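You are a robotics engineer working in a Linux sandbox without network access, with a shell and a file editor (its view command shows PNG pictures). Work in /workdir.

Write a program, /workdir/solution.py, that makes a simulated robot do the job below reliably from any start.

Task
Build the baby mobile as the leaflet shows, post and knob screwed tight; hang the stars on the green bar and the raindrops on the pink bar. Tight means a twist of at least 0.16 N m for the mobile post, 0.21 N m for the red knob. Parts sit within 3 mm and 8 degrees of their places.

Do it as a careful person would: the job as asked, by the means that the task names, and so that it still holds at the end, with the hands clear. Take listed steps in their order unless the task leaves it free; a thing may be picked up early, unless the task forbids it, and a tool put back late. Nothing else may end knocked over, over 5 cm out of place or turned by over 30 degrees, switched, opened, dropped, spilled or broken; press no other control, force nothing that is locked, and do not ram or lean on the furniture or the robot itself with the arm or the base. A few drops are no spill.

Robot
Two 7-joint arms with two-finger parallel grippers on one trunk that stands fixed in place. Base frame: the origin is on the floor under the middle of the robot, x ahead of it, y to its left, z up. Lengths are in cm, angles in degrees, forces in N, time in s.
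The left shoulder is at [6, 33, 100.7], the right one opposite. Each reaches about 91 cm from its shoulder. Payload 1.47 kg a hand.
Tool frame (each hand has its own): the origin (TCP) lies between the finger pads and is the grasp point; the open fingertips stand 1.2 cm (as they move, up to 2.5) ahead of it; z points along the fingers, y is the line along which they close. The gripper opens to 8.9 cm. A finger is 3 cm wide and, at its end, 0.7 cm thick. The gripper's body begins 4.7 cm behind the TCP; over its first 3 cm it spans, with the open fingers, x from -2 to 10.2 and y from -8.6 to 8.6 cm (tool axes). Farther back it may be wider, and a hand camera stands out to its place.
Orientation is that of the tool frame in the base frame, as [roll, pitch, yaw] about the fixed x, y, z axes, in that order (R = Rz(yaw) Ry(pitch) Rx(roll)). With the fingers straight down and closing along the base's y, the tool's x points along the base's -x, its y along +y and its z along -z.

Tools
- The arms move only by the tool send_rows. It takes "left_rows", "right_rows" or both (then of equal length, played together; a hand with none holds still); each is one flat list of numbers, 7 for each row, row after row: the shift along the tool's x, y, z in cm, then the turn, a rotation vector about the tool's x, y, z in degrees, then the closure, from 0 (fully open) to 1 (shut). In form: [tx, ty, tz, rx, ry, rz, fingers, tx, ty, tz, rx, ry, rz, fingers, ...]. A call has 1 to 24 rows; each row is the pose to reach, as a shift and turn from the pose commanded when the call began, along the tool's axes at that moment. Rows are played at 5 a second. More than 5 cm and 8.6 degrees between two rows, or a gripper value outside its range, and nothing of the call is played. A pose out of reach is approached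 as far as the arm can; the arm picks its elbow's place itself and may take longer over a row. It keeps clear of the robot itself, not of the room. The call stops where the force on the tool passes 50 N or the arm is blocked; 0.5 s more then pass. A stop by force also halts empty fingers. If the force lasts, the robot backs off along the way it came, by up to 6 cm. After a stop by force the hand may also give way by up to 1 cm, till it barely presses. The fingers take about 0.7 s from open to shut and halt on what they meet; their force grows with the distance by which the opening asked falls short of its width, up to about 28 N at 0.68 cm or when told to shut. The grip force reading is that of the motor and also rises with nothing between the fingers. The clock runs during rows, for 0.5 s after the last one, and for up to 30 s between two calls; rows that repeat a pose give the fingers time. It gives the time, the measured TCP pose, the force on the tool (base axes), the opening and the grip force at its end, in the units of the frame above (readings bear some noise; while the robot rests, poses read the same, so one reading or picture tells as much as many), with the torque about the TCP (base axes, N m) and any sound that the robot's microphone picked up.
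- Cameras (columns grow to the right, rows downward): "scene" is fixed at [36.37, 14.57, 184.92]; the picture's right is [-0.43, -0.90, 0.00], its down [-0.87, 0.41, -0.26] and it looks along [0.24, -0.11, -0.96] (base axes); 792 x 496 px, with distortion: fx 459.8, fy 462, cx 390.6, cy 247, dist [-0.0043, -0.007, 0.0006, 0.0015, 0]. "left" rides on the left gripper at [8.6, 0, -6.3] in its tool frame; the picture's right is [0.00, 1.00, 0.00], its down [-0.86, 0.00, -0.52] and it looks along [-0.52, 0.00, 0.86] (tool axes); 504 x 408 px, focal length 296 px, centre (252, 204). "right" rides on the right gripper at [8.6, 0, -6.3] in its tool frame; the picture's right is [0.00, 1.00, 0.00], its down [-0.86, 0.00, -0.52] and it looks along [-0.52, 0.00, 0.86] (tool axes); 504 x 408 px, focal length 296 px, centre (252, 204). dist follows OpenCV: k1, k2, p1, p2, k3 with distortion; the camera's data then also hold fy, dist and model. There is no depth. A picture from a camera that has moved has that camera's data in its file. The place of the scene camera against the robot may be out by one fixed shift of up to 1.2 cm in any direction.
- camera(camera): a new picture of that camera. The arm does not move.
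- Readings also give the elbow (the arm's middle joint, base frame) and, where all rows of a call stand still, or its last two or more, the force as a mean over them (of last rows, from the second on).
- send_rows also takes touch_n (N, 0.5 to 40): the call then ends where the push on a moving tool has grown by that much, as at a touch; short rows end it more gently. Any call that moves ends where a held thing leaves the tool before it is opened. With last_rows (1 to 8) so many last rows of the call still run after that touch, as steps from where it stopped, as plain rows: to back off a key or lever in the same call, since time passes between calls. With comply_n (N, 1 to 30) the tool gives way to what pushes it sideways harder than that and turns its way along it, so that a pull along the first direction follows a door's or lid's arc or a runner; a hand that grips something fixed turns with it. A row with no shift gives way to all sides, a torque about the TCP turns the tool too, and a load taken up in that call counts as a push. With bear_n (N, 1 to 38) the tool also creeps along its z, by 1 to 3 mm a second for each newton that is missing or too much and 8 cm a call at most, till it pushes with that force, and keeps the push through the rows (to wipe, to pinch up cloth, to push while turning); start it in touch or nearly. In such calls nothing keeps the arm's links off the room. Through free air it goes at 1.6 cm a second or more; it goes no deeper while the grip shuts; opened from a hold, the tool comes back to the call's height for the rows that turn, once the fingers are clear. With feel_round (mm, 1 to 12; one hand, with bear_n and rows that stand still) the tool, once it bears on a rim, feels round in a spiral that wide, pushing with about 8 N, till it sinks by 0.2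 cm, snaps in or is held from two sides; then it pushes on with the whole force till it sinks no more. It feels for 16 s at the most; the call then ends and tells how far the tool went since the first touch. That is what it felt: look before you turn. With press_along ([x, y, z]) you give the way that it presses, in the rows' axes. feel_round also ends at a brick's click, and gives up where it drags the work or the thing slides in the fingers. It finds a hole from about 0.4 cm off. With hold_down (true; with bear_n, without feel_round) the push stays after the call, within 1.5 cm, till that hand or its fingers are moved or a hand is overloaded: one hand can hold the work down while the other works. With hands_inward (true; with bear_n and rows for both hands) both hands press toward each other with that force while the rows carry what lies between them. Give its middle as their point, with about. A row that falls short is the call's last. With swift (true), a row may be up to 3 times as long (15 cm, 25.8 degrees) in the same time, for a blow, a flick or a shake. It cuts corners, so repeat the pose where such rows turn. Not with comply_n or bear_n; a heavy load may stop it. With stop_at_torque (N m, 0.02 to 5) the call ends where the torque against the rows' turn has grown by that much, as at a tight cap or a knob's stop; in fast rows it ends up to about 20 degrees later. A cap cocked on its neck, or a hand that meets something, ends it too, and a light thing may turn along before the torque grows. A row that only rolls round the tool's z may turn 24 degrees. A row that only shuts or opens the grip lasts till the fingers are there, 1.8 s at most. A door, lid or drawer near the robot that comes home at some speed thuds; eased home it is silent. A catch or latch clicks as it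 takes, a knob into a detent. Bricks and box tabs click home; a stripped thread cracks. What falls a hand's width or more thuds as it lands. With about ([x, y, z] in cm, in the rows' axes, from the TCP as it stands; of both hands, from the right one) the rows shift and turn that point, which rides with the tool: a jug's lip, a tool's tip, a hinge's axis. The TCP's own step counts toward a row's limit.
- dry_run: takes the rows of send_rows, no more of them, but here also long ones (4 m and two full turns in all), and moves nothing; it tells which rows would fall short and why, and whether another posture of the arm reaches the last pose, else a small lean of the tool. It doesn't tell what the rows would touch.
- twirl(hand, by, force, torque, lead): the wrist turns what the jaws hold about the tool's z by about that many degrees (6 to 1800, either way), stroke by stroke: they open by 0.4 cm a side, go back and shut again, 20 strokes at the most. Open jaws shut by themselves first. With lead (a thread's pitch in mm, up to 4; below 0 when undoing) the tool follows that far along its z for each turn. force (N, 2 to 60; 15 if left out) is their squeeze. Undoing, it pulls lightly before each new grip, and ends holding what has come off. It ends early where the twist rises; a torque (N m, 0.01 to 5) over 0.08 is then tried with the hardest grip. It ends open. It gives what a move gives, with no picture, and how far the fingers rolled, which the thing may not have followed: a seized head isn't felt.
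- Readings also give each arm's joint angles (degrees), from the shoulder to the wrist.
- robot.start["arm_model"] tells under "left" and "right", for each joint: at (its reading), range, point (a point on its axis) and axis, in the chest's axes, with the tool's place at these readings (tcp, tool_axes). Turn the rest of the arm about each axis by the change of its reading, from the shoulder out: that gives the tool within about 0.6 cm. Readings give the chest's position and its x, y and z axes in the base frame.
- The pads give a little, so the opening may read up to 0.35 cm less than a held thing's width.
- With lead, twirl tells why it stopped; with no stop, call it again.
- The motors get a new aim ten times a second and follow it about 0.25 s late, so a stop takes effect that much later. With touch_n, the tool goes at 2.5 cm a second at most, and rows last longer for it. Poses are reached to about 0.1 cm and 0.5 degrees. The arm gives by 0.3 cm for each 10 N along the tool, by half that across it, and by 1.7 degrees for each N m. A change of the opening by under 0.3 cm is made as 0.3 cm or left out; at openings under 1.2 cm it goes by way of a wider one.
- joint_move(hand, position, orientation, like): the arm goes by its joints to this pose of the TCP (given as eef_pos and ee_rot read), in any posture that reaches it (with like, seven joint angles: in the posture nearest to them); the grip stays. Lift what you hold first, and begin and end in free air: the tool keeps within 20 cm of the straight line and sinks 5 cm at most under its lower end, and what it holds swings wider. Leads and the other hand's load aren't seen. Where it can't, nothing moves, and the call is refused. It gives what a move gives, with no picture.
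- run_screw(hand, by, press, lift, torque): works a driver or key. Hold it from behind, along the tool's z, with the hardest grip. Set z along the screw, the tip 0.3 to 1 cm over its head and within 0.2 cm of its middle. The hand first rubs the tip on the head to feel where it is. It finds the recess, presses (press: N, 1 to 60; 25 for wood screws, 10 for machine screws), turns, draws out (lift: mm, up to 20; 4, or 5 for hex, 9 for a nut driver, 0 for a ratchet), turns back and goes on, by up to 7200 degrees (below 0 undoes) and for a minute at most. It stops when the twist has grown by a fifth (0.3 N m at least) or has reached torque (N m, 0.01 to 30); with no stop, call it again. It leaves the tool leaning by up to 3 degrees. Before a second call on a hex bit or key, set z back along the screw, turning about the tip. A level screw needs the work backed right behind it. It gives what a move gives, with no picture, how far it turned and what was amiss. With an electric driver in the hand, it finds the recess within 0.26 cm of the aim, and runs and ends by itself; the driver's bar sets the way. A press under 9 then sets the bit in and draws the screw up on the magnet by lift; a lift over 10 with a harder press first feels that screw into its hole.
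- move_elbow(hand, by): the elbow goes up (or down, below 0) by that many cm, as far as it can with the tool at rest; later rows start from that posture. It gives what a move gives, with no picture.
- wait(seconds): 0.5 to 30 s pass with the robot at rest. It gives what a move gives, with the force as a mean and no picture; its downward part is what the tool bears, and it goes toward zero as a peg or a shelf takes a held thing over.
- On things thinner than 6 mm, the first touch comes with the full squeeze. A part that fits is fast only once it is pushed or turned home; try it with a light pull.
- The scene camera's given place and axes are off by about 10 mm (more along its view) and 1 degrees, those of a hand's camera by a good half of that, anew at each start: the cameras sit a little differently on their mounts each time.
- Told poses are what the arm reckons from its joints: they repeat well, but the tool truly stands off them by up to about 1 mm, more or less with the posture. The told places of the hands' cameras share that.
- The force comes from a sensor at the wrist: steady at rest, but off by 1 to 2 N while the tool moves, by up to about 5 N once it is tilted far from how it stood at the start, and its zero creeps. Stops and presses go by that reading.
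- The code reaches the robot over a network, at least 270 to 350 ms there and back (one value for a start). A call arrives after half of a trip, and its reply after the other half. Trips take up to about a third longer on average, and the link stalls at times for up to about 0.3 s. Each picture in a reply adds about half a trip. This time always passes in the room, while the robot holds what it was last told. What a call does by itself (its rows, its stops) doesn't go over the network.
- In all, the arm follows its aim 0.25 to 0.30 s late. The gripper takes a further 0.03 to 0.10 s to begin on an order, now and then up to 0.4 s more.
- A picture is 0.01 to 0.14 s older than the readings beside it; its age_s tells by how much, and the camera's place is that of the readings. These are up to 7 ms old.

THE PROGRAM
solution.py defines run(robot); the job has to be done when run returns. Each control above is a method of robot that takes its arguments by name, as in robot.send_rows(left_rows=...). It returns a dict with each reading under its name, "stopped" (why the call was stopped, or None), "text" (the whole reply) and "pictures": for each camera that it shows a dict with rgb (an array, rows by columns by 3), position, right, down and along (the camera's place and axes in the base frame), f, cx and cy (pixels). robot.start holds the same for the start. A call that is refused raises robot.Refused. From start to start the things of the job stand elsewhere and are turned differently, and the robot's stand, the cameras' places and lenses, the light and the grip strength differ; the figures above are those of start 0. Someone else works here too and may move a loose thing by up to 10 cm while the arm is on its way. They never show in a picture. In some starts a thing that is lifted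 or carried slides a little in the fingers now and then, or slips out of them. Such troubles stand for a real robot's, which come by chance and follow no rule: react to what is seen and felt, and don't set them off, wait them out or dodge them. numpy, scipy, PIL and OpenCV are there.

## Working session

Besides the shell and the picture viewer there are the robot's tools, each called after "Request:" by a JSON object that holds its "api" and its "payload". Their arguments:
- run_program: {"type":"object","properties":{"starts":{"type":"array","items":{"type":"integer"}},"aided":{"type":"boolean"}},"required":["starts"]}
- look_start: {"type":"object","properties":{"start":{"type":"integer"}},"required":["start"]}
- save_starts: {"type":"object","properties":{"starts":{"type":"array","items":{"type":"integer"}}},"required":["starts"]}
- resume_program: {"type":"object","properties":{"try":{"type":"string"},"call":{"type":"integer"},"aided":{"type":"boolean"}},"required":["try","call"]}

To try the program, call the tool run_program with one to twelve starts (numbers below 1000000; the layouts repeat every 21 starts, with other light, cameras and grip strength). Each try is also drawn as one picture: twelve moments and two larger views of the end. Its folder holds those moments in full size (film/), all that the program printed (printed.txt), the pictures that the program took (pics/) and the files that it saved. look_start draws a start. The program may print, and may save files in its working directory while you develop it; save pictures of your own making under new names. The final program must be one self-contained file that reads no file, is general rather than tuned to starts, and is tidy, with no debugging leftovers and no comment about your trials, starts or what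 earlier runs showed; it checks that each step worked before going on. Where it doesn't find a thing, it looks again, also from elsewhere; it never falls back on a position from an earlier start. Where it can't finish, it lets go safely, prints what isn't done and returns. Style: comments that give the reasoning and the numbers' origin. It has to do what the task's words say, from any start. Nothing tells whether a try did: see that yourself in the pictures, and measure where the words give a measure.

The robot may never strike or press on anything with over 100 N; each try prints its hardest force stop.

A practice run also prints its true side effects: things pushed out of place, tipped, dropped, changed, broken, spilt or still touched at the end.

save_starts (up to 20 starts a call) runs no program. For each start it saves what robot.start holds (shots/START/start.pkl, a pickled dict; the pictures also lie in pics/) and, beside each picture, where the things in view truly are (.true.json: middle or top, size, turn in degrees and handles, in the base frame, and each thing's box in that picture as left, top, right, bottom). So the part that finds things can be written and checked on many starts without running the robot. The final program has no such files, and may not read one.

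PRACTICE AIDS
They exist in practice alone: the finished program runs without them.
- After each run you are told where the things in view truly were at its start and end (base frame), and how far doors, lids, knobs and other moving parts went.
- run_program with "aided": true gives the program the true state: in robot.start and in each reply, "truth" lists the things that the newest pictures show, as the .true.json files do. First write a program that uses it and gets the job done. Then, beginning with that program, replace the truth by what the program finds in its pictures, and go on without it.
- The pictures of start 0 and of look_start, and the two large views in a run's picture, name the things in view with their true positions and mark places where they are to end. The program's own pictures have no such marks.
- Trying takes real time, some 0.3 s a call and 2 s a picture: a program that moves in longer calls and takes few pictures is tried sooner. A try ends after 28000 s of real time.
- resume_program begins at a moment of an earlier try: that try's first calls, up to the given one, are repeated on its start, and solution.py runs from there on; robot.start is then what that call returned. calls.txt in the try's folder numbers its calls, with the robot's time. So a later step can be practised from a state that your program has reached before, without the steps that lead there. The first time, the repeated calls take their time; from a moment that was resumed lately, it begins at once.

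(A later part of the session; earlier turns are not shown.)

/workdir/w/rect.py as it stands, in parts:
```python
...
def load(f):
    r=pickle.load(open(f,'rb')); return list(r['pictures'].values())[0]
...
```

```bash
cd /workdir; cat m/2_vision.py
```

```text
# ---------------------------------------------------------------- pictures

# Hue (middle, half-width) and the saturation at which a colour starts and is sure, once the table
# has been balanced to grey. Pink is washed out to pale lilac where the light glances off it.
HUES = {'wood': (34, 13, 0.22, 0.38), 'yellow': (50, 9, 0.30, 0.50), 'green': (120, 30, 0.15, 0.35),
        'blue': (205, 20, 0.22, 0.42), 'pink': (325, 26, 0.08, 0.25), 'red': (2, 11, 0.35, 0.58)}


CH = [0.5, 0.0, 1.5]
def tint(colour, rgb):
    """How much each pixel looks like that colour, from 0 to 1; the table is (1, 1, 1)."""
    hue, saturation, value = np.moveaxis(cv2.cvtColor(rgb, cv2.COLOR_RGB2HSV), -1, 0)
    if colour in HUES:
        middle, width, faint, sure = HUES[colour]
        return (ramp(np.abs(wrap(hue - middle)), width + 5, width - 3)
                * ramp(saturation, faint, sure) * ramp(value, 0.1, 0.25))
    if colour == 'black':
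        return ramp(value, 0.7, 0.3)
    if colour == 'grey':
        return ramp(saturation, 0.2, 0.1) * ramp(value, 0.3, 0.5) * ramp(value, 1.45, 1.25)
    return ramp(saturation, 0.3, 0.2) * ramp(value, 1.05, 1.35)  # white or paper


class View:
    """One picture, with its camera and the poses of the tools at that time."""

    def __init__(self, picture, camera, tools=None, fingers=(), arm=None):
        self.matrix = np.array([[picture['f'], 0, picture['cx'] - 0.5],
                                [0, picture.get('fy', picture['f']), picture['cy'] - 0.5], [0, 0, 1]])
        self.rgb = picture['rgb'].astype(np.float32)
        if 'dist' in picture:
            self.rgb = cv2.undistort(self.rgb, self.matrix, np.asarray(picture['dist']))
        self.told, self.tools, self.fingers, self.arm = camera, tools, list(fingers), arm
        self.size = np.array(self.rgb.shape[1::-1])

    def balance(self, cast):
        """Takes out the camera's colour cast and the exposure, by the table as a grey card."""
        self.rgb /= np.float32(cast / cast.mean())
        self.rgb /= max(np.median(self.rgb[::4, ::4].mean(-1)), 60.0)

    @property
    def camera(self):
        return self.told @ self.arm.mount if self.arm else self.told

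    def pixels(self, local):
        """Pixels of points in the camera's frame; those behind it land outside the picture."""
        scaled = local / np.maximum(local[..., 2:], 1e-3)
        return np.where(local[..., 2:] > 1, (scaled @ self.matrix.T)[..., :2], -1e4)

    def project(self, points):
        return self.pixels(carry(inverse(self.camera), points))

    def rays(self, pixels):
        """Rays in the camera's frame, each of depth 1."""
        return np.c_[pixels, np.ones(len(pixels))] @ inverse(self.matrix).T

    def on_plane(self, pixels, height):
        rays, eye = self.rays(pixels) @ self.camera[:3, :3].T, place(self.camera)
        return eye + rays * ((height - eye[2]) / np.minimum(rays[:, 2], -1e-3))[:, None]

    def inside(self, pixels, border=3):
        return ((pixels > border) & (pixels < self.size - 1 - border)).all(-1)

    def cast(self, pixels, bodies):
        """Depth and colour of the first piece along each pixel's ray."""
        rays = self.rays(pixels)
        depth, colour = np.full(len(rays), np.inf), np.full(len(rays), '', 'U8')
        for body in bodies:
            to_body = inverse(body.seen_from(self)) @ self.camera
            eye, ways = place(to_body), rays @ to_body[:3, :3].T
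            lines = unit(ways)

            def passing(centre, radius):
                return (centre - eye) @ (centre - eye) - (lines @ (centre - eye)) ** 2 < radius ** 2

            if not passing(body.shape.centre, body.shape.radius).any():
                continue
            for piece in body.shape.pieces:
                near = np.flatnonzero(passing(piece.centre, piece.radius))
                slope = ways[near] @ piece.planes[:, :3].T + 1e-12
                reach = -(piece.planes[:, :3] @ eye + piece.planes[:, 3]) / slope
                enter = np.where(slope < 0, reach, 0).max(1)
                hit = (enter < np.where(slope > 0, reach, np.inf).min(1)) & (enter < depth[near])
                depth[near[hit]], colour[near[hit]] = enter[hit], piece.colour
        return depth, colour


class Outline:
    """Points of a body's outline that a view should show, each with the colours on its two sides."""

    def __init__(self, view, body, others):
        self.view, self.body = view, body
        edges = body.shape.edges
        eye = np.r_[place(inverse(body.seen_from(view)) @ view.camera), 1]
        rim = (edges[:, 9:13] @ eye > 0) != (edges[:, 13:17] @ eye > 0)
        self.edges, self.inner = edges[rim], body.shape.edge_colours[rim]
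        local, pixels, normals = self.projected()
        keep = np.flatnonzero(view.inside(pixels, 5))
        keep = keep[thin(np.c_[pixels[keep], np.round(normals[keep]) * 2.5], 2.5)]
        depth, outer = view.cast(pixels[keep] + 1.5 * normals[keep], [body, *others, *view.fingers])
        shown = (depth > local[keep, 2] - 0.3) & (outer != self.inner[keep])
        self.edges, self.inner, self.outer = self.edges[keep[shown]], self.inner[keep[shown]], outer[shown]

    def projected(self):
        """The points in the camera's frame, their pixels, and their outward normals in the picture."""
        pose = inverse(self.view.camera) @ self.body.seen_from(self.view)
        local = carry(pose, self.edges[:, :3])
        across = np.cross(local, self.edges[:, 3:6] @ pose[:3, :3].T)
        across *= np.sign(np.sum(across * (local - carry(pose, self.edges[:, 6:9])), 1))[:, None]
        return local, self.view.pixels(local), unit(across[:, :2])

    def search(self, reach):
        """Looks for each point's edge within reach (cm) along its normal.

        Returns the points, normals, offsets in pixels, and how convincing each edge is (0 to 1).
        """
        local, pixels, normals = self.projected()
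        focal = self.view.matrix[0, 0]
        step = np.maximum(reach * focal / np.maximum(local[:, 2], 1) / 12, 0.5)
        along = np.arange(-16, 17) * step[:, None]
        spots = (pixels[:, None] + along[..., None] * normals[:, None]).astype(np.float32)
        rgb = cv2.remap(self.view.rgb, spots[..., 0], spots[..., 1], cv2.INTER_LINEAR,
                        borderMode=cv2.BORDER_REPLICATE)
        change = norm(rgb[:, 5:-3] - rgb[:, 3:-5])
        # The right edge has the part's colour on its inner side only; a hole, on its outer side.
        fits = np.full(change.shape, 0.7)
        # Shading darkens a part's side and the table at its foot, so hue tells more than brightness.
        hues = rgb / (rgb.mean(-1, keepdims=True) + CH[0])
        coloured = np.isin(self.inner, list(HUES))
        change[coloured] = CH[1] * change[coloured] + CH[2] * norm(hues[:, 5:-3] - hues[:, 3:-5])[coloured]
        for colour in set(self.inner) | set(self.outer):
            if colour in HUES or colour in ('white', 'paper', 'black'):
                score = tint(colour, rgb)
                drop = score[:, :-8] - score[:, 8:]
                fits[self.inner == colour] = drop[self.inner == colour]
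                mouth = (self.inner == 'hole') & (self.outer == colour)
                fits[mouth] = 0.5 - 0.5 * drop[mouth]
        merit = np.sqrt(change) * (np.maximum(fits, 0) + 0.15)
        best = (merit * (1 - 0.5 * np.linspace(-1, 1, 25) ** 2)).argmax(1)
        rows = np.arange(len(best))
        window = np.clip(best[:, None] + np.arange(-2, 3), 0, 24)
        weights = change[rows[:, None], window] ** 4 + 1e-12
        offset = ((weights * window).sum(1) / weights.sum(1) - 12) * step
        return local, normals, offset, ramp(merit[rows, best], 0.05, 0.25)


Fit = namedtuple('Fit', 'body good bad')  # outline points that do and do not lie on an edge


def fit(bodies, views, slack, others=(), reaches=(1.2, 0.6, 0.3, 0.15), arm=None):
    """Moves the bodies' outlines onto the edges in the views, by robust least squares.

    slack: how far each pose may well be off: three shifts and three turns about the body's middle,
    along the axes of the frame that its pose is given in. With arm, that arm's camera mount is
    fitted too. Returns a Fit for each body and leaves the given ones as they are.
    """
    first, bodies = bodies, [body.at(body.pose) for body in bodies]
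    slack = np.r_[np.resize(slack, 6 * len(bodies)), (0.6, 0.6, 0.6, 0.7, 0.7, 0.7)]
    if not arm:
        slack[-6:] = 1e-6
    for stage, reach in enumerate(reaches):
        outlines = [(k, Outline(view, body, [b for b in (*bodies, *others) if b is not body]))
                    for k, body in enumerate(bodies) for view in views]
        outlines = [(k, outline) for k, outline in outlines if len(outline.edges)]
        for _ in range(3):
            pairs = [(b.middle - a.middle, b.pose @ inverse(a.pose)) for a, b in zip(first, bodies)]
            mount = arm.mount if arm else np.eye(4)
            moved = np.concatenate([np.r_[offset, rotation_vector(turned)]
                                    for offset, turned in pairs + [(place(mount), mount)]])
            matrix, vector = np.diag(slack ** -2.0), -moved / slack ** 2
            good, bad = np.zeros((2, len(bodies)))
            for k, outline in outlines:
                view, body = outline.view, bodies[k]
                local, normals, offset, merit = outline.search(reach)
                scale = view.matrix[0, 0] / np.maximum(local[:, 2], 1)
                pull = np.c_[normals, -np.sum(normals * local[:, :2], 1) / local[:, 2]] * scale[:, None]
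                to_camera = inverse(view.camera) @ body.seen_from(view) @ inverse(body.pose)
                lever = local - carry(to_camera, body.middle[None])
                rows = np.zeros((len(local), len(slack)))
                rows[:, 6 * k:6 * k + 3] = pull @ to_camera[:3, :3]
                rows[:, 6 * k + 3:6 * k + 6] = np.radians(np.cross(lever, pull) @ to_camera[:3, :3])
                rows[:, -6:] = -np.c_[pull, np.radians(np.cross(local, pull))]
                # Neighbouring points share their errors, so each counts as if it were 2 px off.
                spread = 0.7 + 0.35 * reach * scale
                weight = merit / (1 + (offset / spread) ** 2) ** 2 / (1.3 + spread) ** 2
                matrix += rows.T @ (rows * weight[:, None])
                vector += rows.T @ (offset * weight)
                agree = merit * ramp(np.abs(offset) - 0.04 * scale, 2.0, 1.0)
                good[k] += agree.sum()
                bad[k] += (1 - agree).sum()
            steps = np.linalg.solve(matrix, vector).reshape(-1, 6)
            for body, step in zip(bodies, steps):
                body.pose = shift(step[:3]) @ swing(body.pose, body.middle, step[3:])
            if arm:
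                arm.mount = arm.mount @ shift(steps[-1, :3]) @ turn(steps[-1, 3:])
    return [Fit(*values) for values in zip(bodies, good, bad)]


def support(result):
    return result.good / (result.good + result.bad + 5)
```

```bash
cd /workdir; cat m/3_arm.py; cat w/dev.py w/dbg.py; cat w/e2.py
```

```text
# ---------------------------------------------------------------- arm kinematics

class Chain:
    """One arm's joints, in degrees, from the model that the robot gives at the start."""

    def __init__(self, start, side):
        model = start['arm_model'][side]
        chest, tool = shift(start['chest position']), shift(model['tcp'])
        chest[:3, :3] = np.transpose(start['chest axes'])
        tool[:3, :3] = np.transpose(model['tool_axes'])
        self.tool = chest @ frame(tool[:3, 2], tool[:3, 0], place(tool))
        self.at, self.range = np.array(model['at']), np.array(model['range'])
        self.points = carry(chest, np.array(model['point']))
        self.axes = unit(np.array(model['axis']) @ chest[:3, :3].T)
        # With all joints at zero the arm stands straight up in the x-z plane.
        upright, points, axes = (part[0] for part in self.forward(np.zeros((1, 7))))
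        self.shoulder = points[0]
        self.signs = np.sign(axes @ (Y + Z))
        links = np.diff(points[[0, 3, 4]], axis=0)
        self.lengths, self.slants = norm(links), np.arctan2(links[:, 0], links[:, 2])
        self.wrist_side, _, self.wrist_back = np.abs(place(upright) - points[4])

    def forward(self, joints):
        """Tool poses, joint points and joint axes for a stack of joint angles."""
        steps = turn(((joints - self.at)[..., None] * self.axes).reshape(-1, 3)).reshape(-1, 7, 4, 4)
        steps[..., :3, 3] = self.points - np.einsum('njab,jb->nja', steps[..., :3, :3], self.points)
        for j in range(1, 7):
            steps[:, j] = steps[:, j - 1] @ steps[:, j]
        points = np.einsum('njab,jb->nja', steps[..., :3, :3], self.points) + place(steps)
        return steps[:, 6] @ self.tool, points, np.einsum('njab,jb->nja', steps[..., :3, :3], self.axes)

    def solve(self, poses):
        """Elbow-up joint angles for a stack of tool poses, and their strain (inf: out of reach)."""
        up, down = self.branch(poses, 1), self.branch(poses, -1)
        better = down[1] < up[1]
        return np.where(better[:, None], down[0], up[0]), np.where(better, down[1], up[1])

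    def branch(self, poses, bend):
        """The wrist sits to the forearm's side of the tool's axis, so the two are found in turns."""
        along, (upper, fore) = poses[:, :3, 2], self.lengths
        back = place(poses) - self.wrist_back * along - self.shoulder
        forearm = unit(back) - 0.4 * Z
        for _ in range(6):
            side = -bend * unit(forearm - along * np.sum(forearm * along, 1, keepdims=True))
            wrist = back + self.wrist_side * side
            out, span = unit(wrist * (X + Y)), norm(wrist)
            elbow = np.arccos(np.clip((span ** 2 - upper ** 2 - fore ** 2) / (2 * upper * fore), -1, 1))
            lean = (np.arctan2(norm(wrist[:, :2]), wrist[:, 2])
                    - np.arctan2(fore * np.sin(elbow), upper + fore * np.cos(elbow)))
            dip = (lean + elbow - self.slants[1])[:, None]
            before, forearm = forearm, out * np.sin(dip) + Z * np.cos(dip)
        hinge = np.cross(along, side)

        def roll(a, b, axis):
            return np.arctan2(np.sum(np.cross(a, b) * axis, 1), np.sum(a * b, 1))

        joints = np.degrees(np.column_stack([
            np.arctan2(out[:, 1], out[:, 0]), lean - self.slants[0], 0 * lean,
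            elbow + self.slants[0] - self.slants[1], roll(np.cross(Z, out), hinge, forearm),
            roll(forearm, along, hinge), roll(-side, poses[:, :3, 0], along)])) * self.signs
        room = np.minimum(joints - self.range[:, 0], self.range[:, 1] - joints).min(1)
        elbow, wrist_turn, wrist_bend = np.degrees(elbow), np.abs(joints[:, 4]), np.abs(joints[:, 5])
        reached = (elbow > 12) & (room > 12) & (wrist_turn < 135) & (norm(forearm - before) < 0.02)
        # A straight elbow or wrist leaves the arm no way to make small corrections.
        strain = (2 * ramp(elbow, 40, 10) ** 2 + ramp(room, 40, 10) + ramp(wrist_bend, 35, 10)
                  + (wrist_turn / 110) ** 2 + (joints[:, 6] / 220) ** 2 + 0.5 * (bend < 0))
        return joints, np.where(reached, strain, np.inf)

    def follow(self, poses, joints):
        """The joint angles by which the robot will track these rows, or None if it cannot.

        Like its controller, this takes the least joint motion from each row to the next.
        """
        path = []
        for pose in poses:
            before = joints
            for _ in range(8):
                now, points, axes = (part[0] for part in self.forward(joints[None]))
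                error = np.r_[(place(pose) - place(now)) / 30,
                              np.radians(rotation_vector(pose @ inverse(now)))]
                if norm(error) < 2e-3:
                    break
                jacobian = np.vstack([np.cross(axes, place(now) - points).T / 30, axes.T])
                joints = joints + np.degrees(
                    jacobian.T @ np.linalg.solve(jacobian @ jacobian.T + 1e-3 * np.eye(6), error))
            room = np.minimum(joints - self.range[:, 0], self.range[:, 1] - joints).min()
            if norm(error) > 4e-3 or room < 2 or np.abs(joints - before).max() > 25:
                return None
            path.append(joints)

    def links(self, joints):
        """Balls along the forearm and wrist, for a stack of joint angles."""
        points = self.forward(joints)[1]
        share = np.linspace(0, 1, 5)[:, None]
        return points[:, 3, None] * (1 - share) + points[:, 4, None] * share, np.full(5, 6.0)


def straight(start, goal, step=3.0, step_angle=7.0):
    """Rows along a straight line, with no more than these steps between them."""
    offset, vector = place(goal) - place(start), rotation_vector(goal @ inverse(start))
    count = int(max(norm(offset) / step, norm(vector) / step_angle)) + 1
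    share = np.arange(1, count + 1)[:, None] / count
    poses = turn(share * vector) @ start
    poses[:, :3, 3] = place(start) + share * offset
    return poses


class Room:
    """What must not be touched: the table's plane and the skins of the given bodies."""

    FAR = 4.0  # larger gaps are all as good

    def __init__(self, bodies):
        points = [carry(b.pose, b.shape.skin) for b in bodies] + [np.zeros((1, 3))]
        self.tree = cKDTree(np.vstack(points))

    def gap(self, centres, radii, table=True):
        """For each set of balls, its least distance from anything."""
        distance = self.tree.query(centres, distance_upper_bound=np.max(radii) + self.FAR)[0]
        if table:
            distance = np.minimum(distance, centres[..., 2] - TABLE)
        return np.minimum((distance - radii).min(-1), self.FAR)

    def hand_gap(self, poses, gap):
        balls = hand_balls(gap)
        return self.gap(carry(poses, balls[:, :3]), balls[:, 3])

    def body_gap(self, poses, shape, table=True):
        return self.gap(carry(poses, shape.skin[thin(shape.skin, 0.9)]), 0, table)


# ---------------------------------------------------------------- moving an arm

class Arm:
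    """Moves one arm and keeps its latest readings."""

    def __init__(self, robot, side):
        self.robot, self.side = robot, side
        self.chain = Chain(robot.start, side)
        self.outward = np.sign(self.chain.shoulder[1])
        self.mount = np.eye(4)  # the camera's true pose against its told one
        self.closure, self.held, self.parked = 0.0, None, False
        self.random = np.random.default_rng(0)
        self.read(robot.start)

    def read(self, reply):
        def reading(name):
            return np.array(reply[f'{self.side}_{name}'], float)

        self.pose = shift(reading('eef_pos'))
        self.pose[:3, :3] = Rotation.from_euler('xyz', reading('ee_rot'), degrees=True).as_matrix()
        self.joints, self.gap = reading('joint angles'), float(reading('finger_gap'))
        self.force, self.torque = reading('contact_force'), reading('torque')

    def send(self, poses, **options):
        """Plays the poses as rows; tells why it stopped, if it did.

        Rows count from the measured pose, so each call also makes up for the last one's error.
        """
        self.parked = False
        for first in range(0, len(poses), 24):
            steps = inverse(self.pose) @ np.array(poses[first:first + 24])
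            rows = np.c_[place(steps), rotation_vector(steps), np.full(len(steps), self.closure)]
            reply = self.robot.send_rows(**{self.side + '_rows': rows.ravel().tolist()}, **options)
            self.read(reply)
            if self.held and self.gap < 0.3:
                raise Trouble(f'the {self.held.name} slipped out of the fingers')
            if reply['stopped']:
                return reply['stopped']
        return None

    def play(self, poses):
        stopped = self.send(poses)
        if stopped or norm(place(self.pose) - place(poses[-1])) > 1.0:
            raise Trouble(f'the {self.side} arm did not arrive: {stopped or "out of reach"}')

    def line(self, goal, step=3.0, step_angle=7.0):
        self.play(straight(self.pose, goal, step, step_angle))

    def settle(self, goal):
        """Goes to a near pose as exactly as the readings can tell."""
        for _ in range(3):
            self.line(goal, 1.5, 5)
            if (norm(place(goal) - place(self.pose)) < 0.035
                    and norm(rotation_vector(goal @ inverse(self.pose))) < 0.16):
                break

    def feel(self, goal, step=0.2, force=3.0):
        """Goes slowly toward the goal; True if it touched something on the way."""
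        return bool(self.send(straight(self.pose, goal, step, 2), touch_n=force))

    def fingers(self, gap):
        self.closure = float(np.clip(1 - gap / OPEN, 0, 1))
        self.send([self.pose])

    def clearance(self, room, poses, joints):
        """The least distance of hand, forearm and load from anything, for each pose."""
        gaps = np.minimum(room.hand_gap(poses, self.gap), room.gap(*self.chain.links(joints)))
        if self.held:
            gaps = np.minimum(gaps, room.body_gap(poses @ self.held.pose, self.held.shape))
        # The arm's own column stands under its shoulder; the hand is about 12 cm in radius.
        return np.minimum(gaps, norm((place(poses) - self.chain.shoulder)[:, :2]) - 22)

    def rows_along(self, corners):
        """Evenly spaced rows, and their joint angles, along a polyline of joint angles."""
        joints = np.vstack([np.linspace(a, b, int(np.abs(b - a).max() / 2) + 2)
                            for a, b in zip(corners, corners[1:])])
        poses = self.chain.forward(joints)[0]
        steps = inverse(poses[:-1]) @ poses[1:]
        size = np.maximum(norm(place(steps)) / (3.0 if self.held else 4.0),
                          norm(rotation_vector(steps)) / 7.5)
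        length = np.r_[0, np.cumsum(size)]
        marks = np.linspace(0, length[-1], int(length[-1]) + 2)
        joints = np.column_stack([np.interp(marks, length, column) for column in joints.T])
        return self.chain.forward(joints)[0], joints

    def route(self, goal, room, hazard):
        """Rows to the goal that keep clear of the room, or None.

        It tries the straight way in joint space, then ever longer detours over two random corners.
        hazard(points) is the price of carrying the load along those points.
        """
        (end,), (strain,) = self.chain.solve(goal[None])
        if strain == np.inf:
            return None
        start, count = self.joints, 400
        share = self.random.choice((0, 0.15, 0.35), (count, 2, 1)) * [[1], [-1]] + [[0], [1]]
        detour = self.random.normal((0, -14, 0, 6, 0, 0, 0), (14, 14, 0, 18, 0, 10, 0), (count, 2, 7))
        detour[..., 5] -= detour[..., 1] + detour[..., 3]  # the wrist keeps the tool's pitch
        detour *= np.linspace(0, 1.5, count)[:, None, None]
        middle = np.clip(start + share * (end - start) + detour, *(self.chain.range + (8, -8)).T)
        corners = np.concatenate([np.tile(start, (count, 1, 1)), middle, np.tile(end, (count, 1, 1))], 1)
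        halves = np.concatenate([corners, (corners[:, 1:] + corners[:, :-1]) / 2], 1)
        points = place(self.chain.forward(halves[:, [0, 4, 1, 5, 2, 6, 3]].reshape(-1, 7))[0])
        points = points.reshape(count, 7, 3)
        price = norm(np.diff(points, axis=1)).sum(1) + 0.1 * norm(np.diff(corners, axis=1)).sum(1)
        if self.held:
            price += hazard(points)
        at_ends = self.clearance(room, np.array([self.pose, goal]), np.array([start, end]))
        for margin in (2.5, 1.2):  # the arm cuts corners by about 1 cm
            for way in corners[np.argsort(price)]:
                poses, joints = self.rows_along(way)
                poses[-1] = goal
                gone = np.r_[0, np.cumsum(norm(np.diff(place(poses), axis=0)))]
                need = np.minimum(margin, np.minimum(at_ends[0] + gone / 8,
                                                     at_ends[1] + (gone[-1] - gone) / 8) - 0.25)
                if (self.clearance(room, poses, joints) < need).any():
                    continue
                joints = self.chain.follow(poses, start)
                if joints is not None and room.gap(*self.chain.links(joints)).min() > 0.5:
                    return poses[1:]
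        return None

    def reset_posture(self, goal):
        """Takes the elbow-up posture that all plans assume; rows slowly drift away from it."""
        joints = self.chain.solve(goal[None])[0][0]
        angles = Rotation.from_matrix(goal[:3, :3]).as_euler('xyz', degrees=True)
        self.read(self.robot.joint_move(hand=self.side, position=place(goal).tolist(),
                                        orientation=angles.tolist(), like=joints.tolist()))

    @property
    def parking(self):
        """Beside the work, high over the table, the camera facing away from the robot."""
        return frame(-Z, X + 0.4 * self.outward * Y, self.chain.shoulder + (27, 12 * self.outward, 3))
import pickle,glob,time,sys,os
exec(''.join(open(f'/workdir/m/{f}').read() for f in ('0_head.py','1_parts.py','2_vision.py','3_arm.py')))
np.set_printoptions(precision=2,suppress=True,linewidth=170)
exec(open('/workdir/w/dbg.py').read())
class FA:
    def __init__(s): s.mount=np.eye(4)
NOM=shift([8.63,0,-6.37]); NOM[:3,:3]=frame([-0.5175,0,0.8557],[0,1,0])[:3,:3]
def told(p): return frame(p['along'],p['right'],p['position'])
def mkview(p,arm=None,tool=None,gap=8.88,cast=np.ones(3),mode='cam'):
    C=told(p)
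    if arm is None: v=View(p,C)
    else:
        T=C@inverse(NOM)
        if mode=='tool': T[:3,3]=place(tool); C=T@NOM
        v=View(p,C,{arm:T},[Body('f',s,shift((0,d*gap/2,fingertip(gap))),arm) for s,d in zip(FINGERS,(-1,1))],arm)
    v.balance(cast); return v
def getcast(D):
    px=np.vstack([x['pic']['rgb'][::4,::4].reshape(-1,3) for x in D]).astype(float)
    px=px[(px.max(1)<230)&(px.min(1)>60)]; ch=px/px.mean(1,keepdims=True); c=np.ones(3)
    for r in (0.25,0.12,0.06,0.04): c=np.median(ch[norm(ch-c)<r],0)
    return c
def survey(st,side,mode='cam'):
    d=f'/workdir/runs/014_start{st}/'
    TB=[b for b in truth_bodies(pickle.load(open(d+'scene.pkl','rb'))['truth'])]
    D=[pickle.load(open(d+f'{side}{k}.pkl','rb')) for k in range(8)]
    cast=getcast(D); a=FA()
    return TB,a,[mkview(x['pic'],a,x['tool'],x['gap'],cast,mode) for x in D],cast
def truth_bodies(T):
    out=[]
    for t in T:
        n=t['name']; c=np.array(t['centre'],float); yaw=t['yaw']
        if 'foot' in n: b=Body('foot',FOOT,shift([c[0],c[1],t['foot_top_z'][0]]))
        elif 'post' in n: b=Body('post',POST,shift(c)@turn(Z*yaw)@turn(Y*(93.7 if t['tilt']==94 else t['tilt']))@shift(-11.4*Z))
        elif 'drum' in n: b=Body('drum',DRUM,shift(c))
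        elif 'knob' in n: b=Body('knob',KNOB,shift(c))
        elif 'green' in n: b=Body('green',GREEN,shift(c)@turn(Z*yaw))
        elif 'pink' in n: b=Body('pink',PINK,shift(c)@turn(Z*yaw))
        elif 'star' in n: b=Body('star',STAR,shift(c)@turn(Z*(yaw+90))@shift(X*2.4))
        elif 'rain' in n: b=Body('drop',RAINDROP,shift(c)@turn(Z*(yaw+90))@shift(X*2.97))
        elif 'leaf' in n: b=Body('leaflet',LEAFLET,shift([c[0],c[1],TABLE])@turn(Z*yaw)@shift(-Y*9.65))
        out.append(b)
    return out
def draw(view,bodies,others=(),s=2,search=True,crop=False):
    im=cv2.resize(np.clip(view.rgb*128,0,255).astype(np.uint8)[:,:,::-1],None,fx=s,fy=s,interpolation=cv2.INTER_CUBIC).copy()
    allp=[]
    for b in bodies:
        o=Outline(view,b,[x for x in (*bodies,*others) if x is not b])
        if not len(o.edges): continue
        l,px,n=o.projected(); l,n,off,m=o.search(0.15); sc=view.matrix[0,0]/l[:,2]; allp.append(px)
        ag=m*ramp(np.abs(off)-0.04*sc,2,1)
        for p,a in zip(px,ag): cv2.circle(im,tuple(int(round(v*8)) for v in (p+.5)*s-.5),8,(255,255,0) if a>.5 else (255,0,255),-1,shift=3)
    if crop and allp:
        P=np.vstack(allp)*s; a=np.maximum(P.min(0)-25,0).astype(int); b=(P.max(0)+25).astype(int); im=im[a[1]:b[1],a[0]:b[0]]
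    return im
def sheet(ims,cols,name):
    h=max(i.shape[0] for i in ims); w=max(i.shape[1] for i in ims)
    ims=[cv2.copyMakeBorder(i,0,h-i.shape[0],0,w-i.shape[1],0) for i in ims]
    while len(ims)%cols: ims.append(np.zeros_like(ims[0]))
    cv2.imwrite(name,np.vstack([np.hstack(ims[i:i+cols]) for i in range(0,len(ims),cols)]),[1,90])

import pickle
np.set_printoptions(precision=2,suppress=True,linewidth=150)
def snap(robot,arm,name,cam=None):
    cam=cam or arm.side
    rep=robot.camera(camera=cam); p=rep['pictures'][cam]
    C=shift(p['position']); C[:3,:3]=np.column_stack([p['right'],p['down'],p['along']])
    M=inverse(arm.pose)@C
    if cam!='scene': print(name,place(M),np.round(M[:3,2],4).tolist(),arm.joints)
    pickle.dump(dict(pic=p,truth=rep['truth'],tool=arm.pose,gap=arm.gap,side=arm.side,cam=cam),open(name+'.pkl','wb'))
    return rep
def run(robot):
    arms=[Arm(robot,s) for s in('left','right')]
    pickle.dump(robot.start,open('start.pkl','wb'))
    for a in arms:
        a.reset_posture(a.parking); print(a.side,a.joints,place(a.pose))
    T=snap(robot,arms[0],'scene','scene')['truth']
    P=np.array([t['centre'] for t in T if 'leaf' not in t['name']])
    room=Room([])
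    for a in arms:
        d=norm((P-a.chain.shoulder)[:,:2]); c=P[np.argsort(d)[:6]].mean(0)
        o=(c-a.chain.shoulder)*(X+Y); az=heading(o)
        k=0
        for (r,daz,z,rolls) in ((min(norm(o),60),0,97,(-150,-50,50,150)),(min(norm(o),60),-12*a.outward,86,(140,45,-45,-140))):
            p=a.chain.shoulder*(X+Y)+r*toward(az+daz)+Z*z
            for i,ro in enumerate(rolls):
                g=frame(-Z,toward(az+daz+ro),p)
                if i==0: a.play(a.route(g,room,None))
                else: a.play([a.pose@turn(Z*t) for t in np.linspace(0,rolls[i-1]-ro,6)[1:]])
                snap(robot,a,f'{a.side}{k}'); k+=1
        a.play(a.route(a.parking,room,None)); print(a.joints)
    print(robot.wait(seconds=0.5)['t'])
```

View /workdir/start0/pics/000_scene.png

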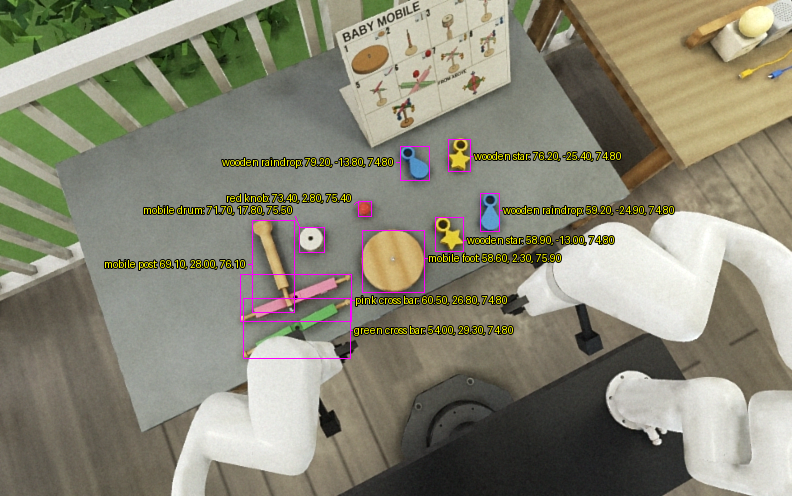

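```bash
cd /workdir; ls runs; ls runs/003*/pics runs/004*/pics runs/005*/pics runs/013_start41 runs/013_start41/pics; cat w/summary.txt | head -30; python -c "
import json;print(json.dumps(json.load(open('shots/0/pics/000_scene.true.json')))[:2500])"
```

```text
003_start20
004_start20
005_start20
006_start20
007_start20
008_start20
009_start20
010_start20
011_start41
012_start41
013_start41
014_start0
014_start10
014_start13
014_start3
014_start41
014_start6
015_start0
runs/003_start20/pics:
000_left.json
000_left.png
000_right.json
000_right.png
000_scene.json
000_scene.png
003_right.json
003_right.png
006_right.json
006_right.png
008_right.json
008_right.png
011_right.json
011_right.png
013_right.json
013_right.png
016_scene.json
016_scene.png

runs/004_start20/pics:
000_left.json
000_left.png
000_right.json
000_right.png
000_scene.json
000_scene.png
004_right.json
004_right.png
006_right.json
006_right.png
009_right.json
009_right.png
011_right.json
011_right.png
014_right.json
014_right.png
018_left.json
018_left.png
020_left.json
020_left.png
022_left.json
022_left.png
025_left.json
025_left.png
027_left.json
027_left.png
030_left.json
030_left.png
032_left.json
032_left.png
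035_left.json
035_left.png
037_left.json
037_left.png
040_left.json
040_left.png
042_left.json
042_left.png
047_right.json
047_right.png

runs/005_start20/pics:
000_left.json
000_left.png
000_right.json
000_right.png
000_scene.json
000_scene.png
009_right.json
009_right.png
010_left.json
010_left.png
012_right.json
012_right.png
013_left.json
013_left.png
016_right.json
016_right.png
017_left.json
017_left.png
019_right.json
019_right.png
020_left.json
020_left.png
023_right.json
023_right.png
024_left.json
024_left.png
028_right.json
028_right.png
030_right.json
030_right.png
032_right.json
032_right.png
035_right.json
035_right.png
037_right.json
037_right.png

runs/013_start41:
calls.txt
drum0.pkl
drum0.png
drum1.pkl
drum1.png
drum2.pkl
drum2.png
film
film.png
green0.pkl
green0.png
green1.pkl
green1.png
green2.pkl
green2.png
knob0.pkl
knob0.png
knob1.pkl
knob1.png
knob2.pkl
knob2.png
knob3.pkl
knob3.png
pics
pink0.pkl
pink0.png
pink1.pkl
pink1.png
pink2.pkl
pink2.png
pink3.pkl
pink3.png
printed.txt
solution.py

runs/013_start41/pics:
109_scene.json
109_scene.png
117_left.json
117_left.png
119_scene.json
119_scene.png
120_left.json
120_left.png
122_scene.json
122_scene.png
124_scene.json
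124_scene.png
126_scene.json
126_scene.png
128_scene.json
128_scene.png
130_scene.json
130_scene.png
132_scene.json
132_scene.png
133_left.json
133_left.png
136_scene.json
136_scene.png
143_left.json
143_left.png
146_scene.json
146_scene.png
147_left.json
147_left.png
149_scene.json
149_scene.png
150_left.json
150_left.png
153_scene.json
153_scene.png
159_left.json
159_left.png
162_scene.json
162_scene.png
163_left.json
163_left.png
165_scene.json
165_scene.png
167_scene.json
167_scene.png
169_scene.json
169_scene.png
171_scene.json
171_scene.png
173_scene.json
173_scene.png
175_scene.json
175_scene.png
176_left.json
176_left.png
179_scene.json
179_scene.png
180_left.json
180_left.png
184_left.json
184_left.png
187_left.json
187_left.png
192_scene.json
192_scene.png
193_left.json
193_left.png
195_scene.json
195_scene.png
197_scene.json
197_scene.png
199_scene.json
199_scene.png
201_scene.json
201_scene.png
202_left.json
202_left.png
0 [42.51, 25.48, 101.16] [36.8, -13.38, 108.59] [180.0, 0.0, -180.0] [-0.0, 0.0, 100.7] [ 36.37  14.57 184.92] 459.8 296.3
     mobile foot [58.6, 2.3, 75.9] [15.0, 15.0, 3.8] 176.0 0 [74.0, 77.7]
     mobile drum [71.7, 17.8, 75.5] [5.6, 5.6, 3.0] -98.0 0 [74.0, 77.0]
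     green cross bar [54.0, 29.3, 74.8] [27.6, 2.4, 1.6] -88.0 0 [74.0, 75.6]
     pink cross bar [60.5, 26.8, 74.8] [27.6, 2.4, 1.6] 86.0 0 [74.0, 75.6]
     wooden star [58.9, -13.0, 74.8] [5.9, 1.6, 8.4] -85.0 90 [74.0, 75.6]
     wooden star [76.2, -25.4, 74.8] [5.9, 1.6, 8.4] -123.0 90 [74.0, 75.6]
     wooden raindrop [59.2, -24.9, 74.8] [4.6, 1.6, 9.5] -118.0 90 [74.0, 75.6]
     wooden raindrop [79.2, -13.8, 74.8] [4.6, 1.6, 9.5] -83.0 90 [74.0, 75.6]
     mobile post [69.1, 28.0, 76.1] [4.4, 4.4, 22.8] 175.0 90 [73.9, 78.4]
     red knob [73.4, 2.8, 75.4] [3.2, 3.2, 2.8] 120.0 0 [74.0, 76.8]
1 [57.68, 27.3, 99.87] [43.07, -16.8, 101.4] [-180.0, 0.1, -179.9] [0.01, 0.0, 100.7] [ 40.62 -11.85 179.19] 472.1 296.3
     mobile foot [59.3, 4.0, 75.9] [15.0, 15.0, 3.8] 12.0 0 [74.0, 77.7]
     mobile drum [71.2, 40.8, 75.5] [5.6, 5.6, 3.0] -175.0 0 [74.0, 77.0]
     green cross bar [52.3, 29.5, 74.8] [27.6, 2.4, 1.6] 79.0 0 [74.0, 75.6]
     pink cross bar [59.9, 33.7, 74.8] [27.6, 2.4, 1.6] 90.0 0 [74.0, 75.6]
     wooden star [56.5, -15.1, 74.8] [5.9, 1.6, 8.4] -95.0 90 [74.0, 75.6]
     wooden star [70.6, -22.1, 74.8] [5.9, 1.6, 8.4] -86.0 90 [74.0, 75.6]
     wooden raindrop [59.2, -27.3, 74.8] [4.6, 1.6, 9.5] -70.0 90 [74.0, 75.6]
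     wooden raindrop [69.0, -12.5, 74.8] [4.6, 1.6, 9.5] -91.0 90 [74.0, 75.6]
     mobile post [78.3, 28.0, 75.6] [4.4, 4.4, 22.8] 163.0 94 [72.7, 78.5]
     red knob [72.2, 17.9, 75.4] [3.2, 3.2, 2.8] -134.0 0 [74.0, 76.8]
2 [56.93, 22.46, 98.7] [39.53, -24.08, 106.99] [180.0, 0.0, 180.0] [0.0, 0.02, 100.71] [ 20.29  62.4  198.6 ] 653.0 296.3
     mobile foot [67.9, -6.7, 75.9] [15.0, 15.0, 3.8] -178.0 0 [74.0, 77.7]
     mobile drum [85.4, 18.3, 75.5] [5.6, 5.6, 3.0] -22.0 0 [74.0, 77.0]
     green cross bar [64.1, 29.7, 74.8] [27.6, 2.4, 1.6] 94.0 0 [74.0, 75.6]
     pink cross bar [70.2, 21.0, 74.8] [27.6, 2.4, 1.6] -90.0 0 [74.0, 75.6]
     wooden star [68.1, -22.3, 74.8] [5.9, 1.6, 8.4] -84.0 90 [74.0, 75.6]
     wooden star [81.6, -32.7, 74.8] [5.9, 1.6, 8.4] -98.0 90 [74.0, 75.6]
     wooden raindrop [68.1, -32.7, 74.8] [4.6, 1.6, 9.5] -95.0 90 [74.0, 75.6]
{"time_s": 0.0, "things": [{"name": "mobile foot", "centre": [58.6, 2.3, 75.9], "size": [15.0, 15.0, 3.8], "yaw": 176.0, "tilt": 0, "foot_top_z": [74.0, 77.7], "box": [362, 230, 424, 292]}, {"name": "mobile drum", "centre": [71.7, 17.8, 75.5], "size": [5.6, 5.6, 3.0], "yaw": -98.0, "tilt": 0, "foot_top_z": [74.0, 77.0], "box": [299, 227, 324, 252]}, {"name": "green cross bar", "centre": [54.0, 29.3, 74.8], "size": [27.6, 2.4, 1.6], "yaw": -88.0, "tilt": 0, "foot_top_z": [74.0, 75.6], "box": [243, 298, 350, 358]}, {"name": "pink cross bar", "centre": [60.5, 26.8, 74.8], "size": [27.6, 2.4, 1.6], "yaw": 86.0, "tilt": 0, "foot_top_z": [74.0, 75.6], "box": [240, 274, 351, 321]}, {"name": "wooden star", "centre": [58.9, -13.0, 74.8], "size": [5.9, 1.6, 8.4], "yaw": -85.0, "tilt": 90, "foot_top_z": [74.0, 75.6], "box": [435, 217, 463, 251]}, {"name": "wooden star", "centre": [76.2, -25.4, 74.8], "size": [5.9, 1.6,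 8.4], "yaw": -123.0, "tilt": 90, "foot_top_z": [74.0, 75.6], "box": [448, 139, 470, 171]}, {"name": "wooden raindrop", "centre": [59.2, -24.9, 74.8], "size": [4.6, 1.6, 9.5], "yaw": -118.0, "tilt": 90, "foot_top_z": [74.0, 75.6], "box": [480, 193, 499, 231]}, {"name": "wooden raindrop", "centre": [79.2, -13.8, 74.8], "size": [4.6, 1.6, 9.5], "yaw": -83.0, "tilt": 90, "foot_top_z": [74.0, 75.6], "box": [400, 146, 429, 180]}, {"name": "mobile post", "centre": [69.1, 28.0, 76.1], "size": [4.4, 4.4, 22.8], "yaw": 175.0, "tilt": 90, "foot_top_z": [73.9, 78.4], "box": [252, 220, 294, 312]}, {"name": "red knob", "centre": [73.4, 2.8, 75.4], "size": [3.2, 3.2, 2.8], "yaw": 120.0, "tilt": 0, "foot_top_z": [74.0, 76.8], "box": [358, 201, 371, 216]}]}
```

```bash
cd /workdir; python - <<'E'
import cv2,numpy as np,glob
fs=sorted(glob.glob('runs/003_start20/pics/0*_right.png'))[1:]
ims=[cv2.resize(cv2.imread(f),None,fx=1.3,fy=1.3,interpolation=cv2.INTER_CUBIC) for f in fs]
ims.append(np.zeros_like(ims[0]))
cv2.imwrite('w/a.jpg',np.vstack([np.hstack(ims[:3]),np.hstack(ims[3:6])]))
fs=sorted(glob.glob('runs/004_start20/pics/0*t.png'))[2:]
ims=[cv2.imread(f) for f in fs]
print(fs)
while len(ims)%4: ims.append(np.zeros_like(ims[0]))
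cv2.imwrite('w/b.jpg',np.vstack([np.hstack(ims[i:i+4]) for i in range(0,len(ims),4)]))
E
```

```text
['runs/004_start20/pics/004_right.png', 'runs/004_start20/pics/006_right.png', 'runs/004_start20/pics/009_right.png', 'runs/004_start20/pics/011_right.png', 'runs/004_start20/pics/014_right.png', 'runs/004_start20/pics/018_left.png', 'runs/004_start20/pics/020_left.png', 'runs/004_start20/pics/022_left.png', 'runs/004_start20/pics/025_left.png', 'runs/004_start20/pics/027_left.png', 'runs/004_start20/pics/030_left.png', 'runs/004_start20/pics/032_left.png', 'runs/004_start20/pics/035_left.png', 'runs/004_start20/pics/037_left.png', 'runs/004_start20/pics/040_left.png', 'runs/004_start20/pics/042_left.png', 'runs/004_start20/pics/047_right.png']
```

View /workdir/w/a.jpg

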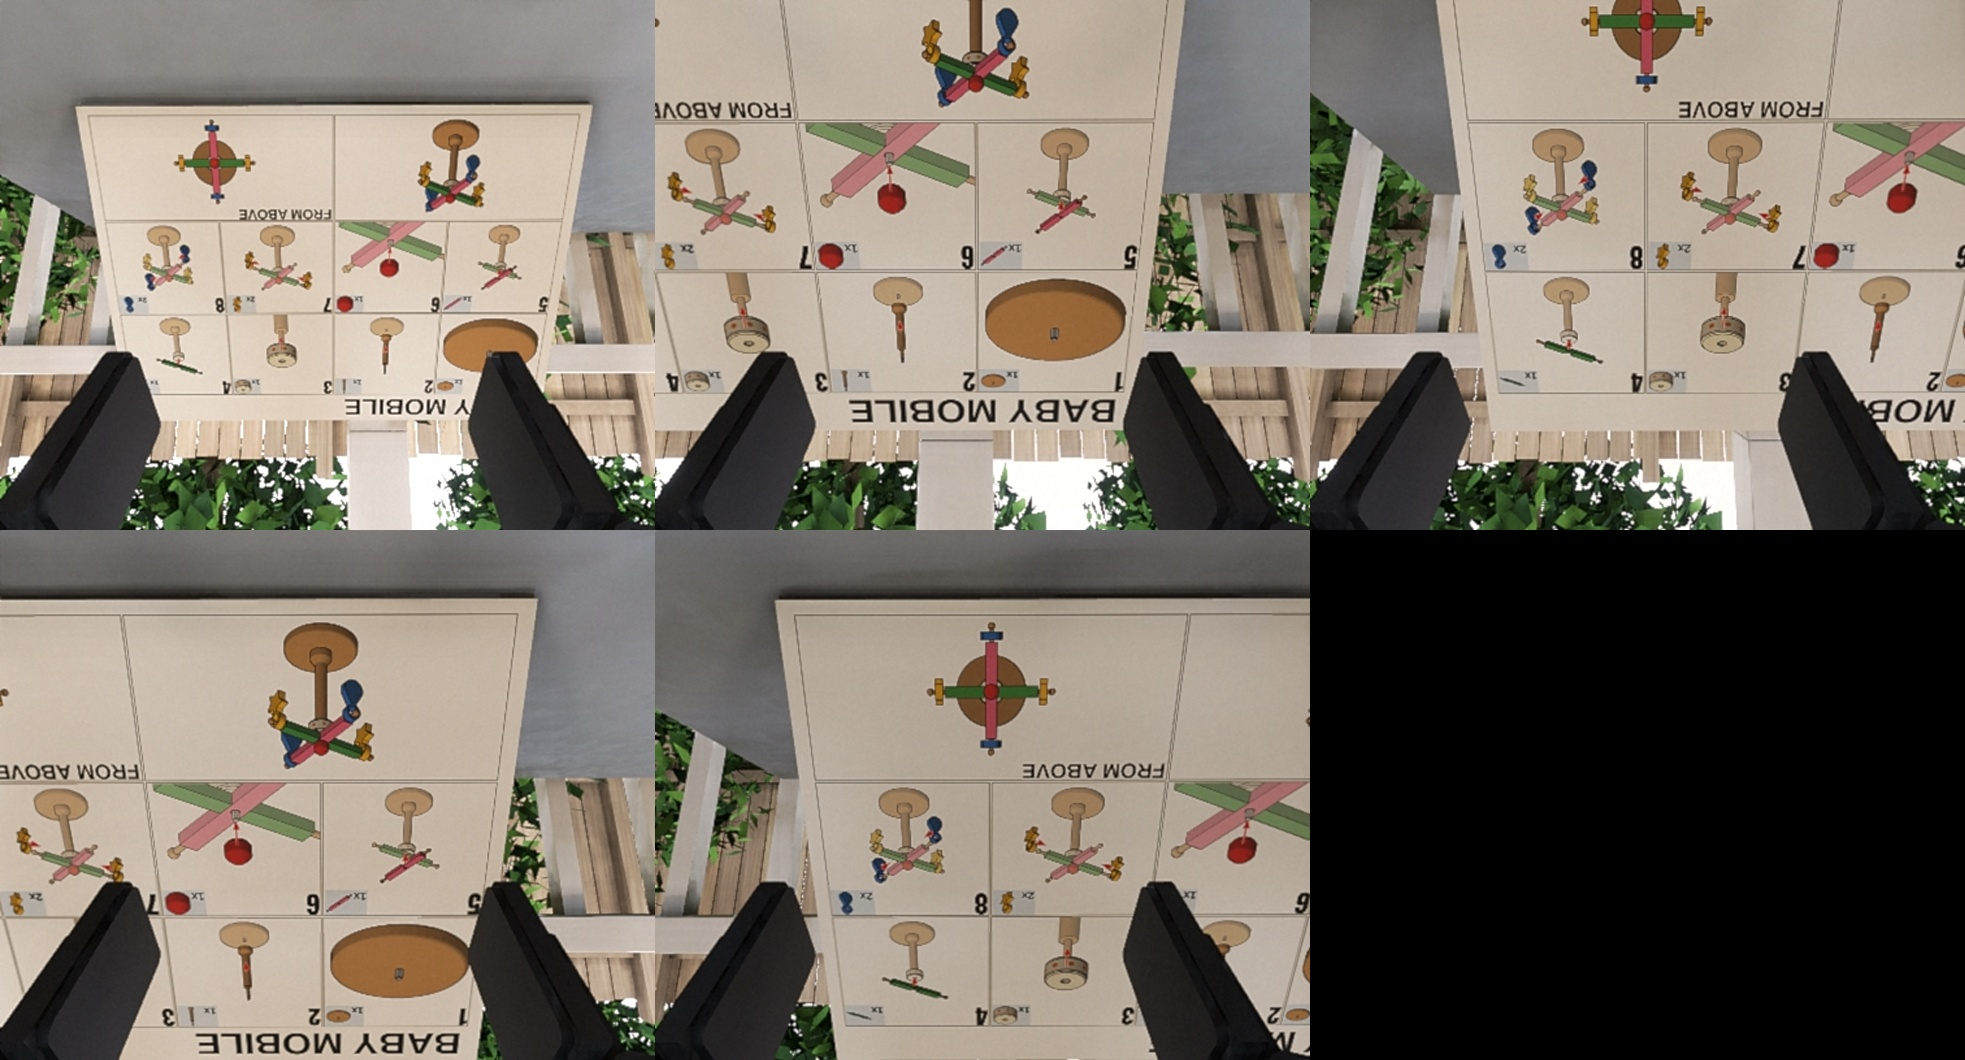

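View /workdir/w/b.jpg

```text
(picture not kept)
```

```bash
cd /workdir; cat runs/005_start20/calls.txt | cut -c1-150 | head -40; python - <<'E'
import cv2,numpy as np,glob
fs=['runs/004_start20/pics/037_left.png','runs/004_start20/pics/006_right.png']+sorted(glob.glob('runs/005_start20/pics/0*_right.png'))[-4:]
ims=[]
for f in fs:
    im=cv2.imread(f)[230:408,:300].astype(float)/255
    ims.append(cv2.resize((im**0.5*255).astype(np.uint8),None,fx=3,fy=3,interpolation=cv2.INTER_CUBIC))
cv2.imwrite('w/a.jpg',np.vstack([np.hstack(ims[i:i+2]) for i in (0,2,4)]))
E
```

```text
1 0.2 s dry_run
2 0.5 s dry_run
3 0.9 s dry_run
4 3.0 s send_rows
5 8.2 s joint_move
6 9.3 s send_rows
7 10.5 s send_rows
8 10.8 s camera
9 11.4 s camera
10 12.8 s send_rows
11 13.2 s camera
12 13.8 s camera
13 15.3 s send_rows
14 15.6 s camera
15 16.1 s camera
16 17.6 s send_rows
17 18.0 s camera
18 18.5 s camera
19 20.0 s send_rows
20 20.3 s camera
21 20.9 s camera
22 24.4 s send_rows
23 26.1 s send_rows
24 26.4 s camera
25 27.9 s send_rows
26 28.3 s camera
27 30.0 s send_rows
28 30.3 s camera
29 31.8 s send_rows
30 32.1 s camera
31 33.6 s send_rows
32 34.0 s camera
33 37.8 s send_rows
34 41.1 s send_rows
35 46.1 s send_rows
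36 47.4 s send_rows
37 51.2 s send_rows
38 52.4 s send_rows
39 55.9 s send_rows
40 57.6 s send_rows
```

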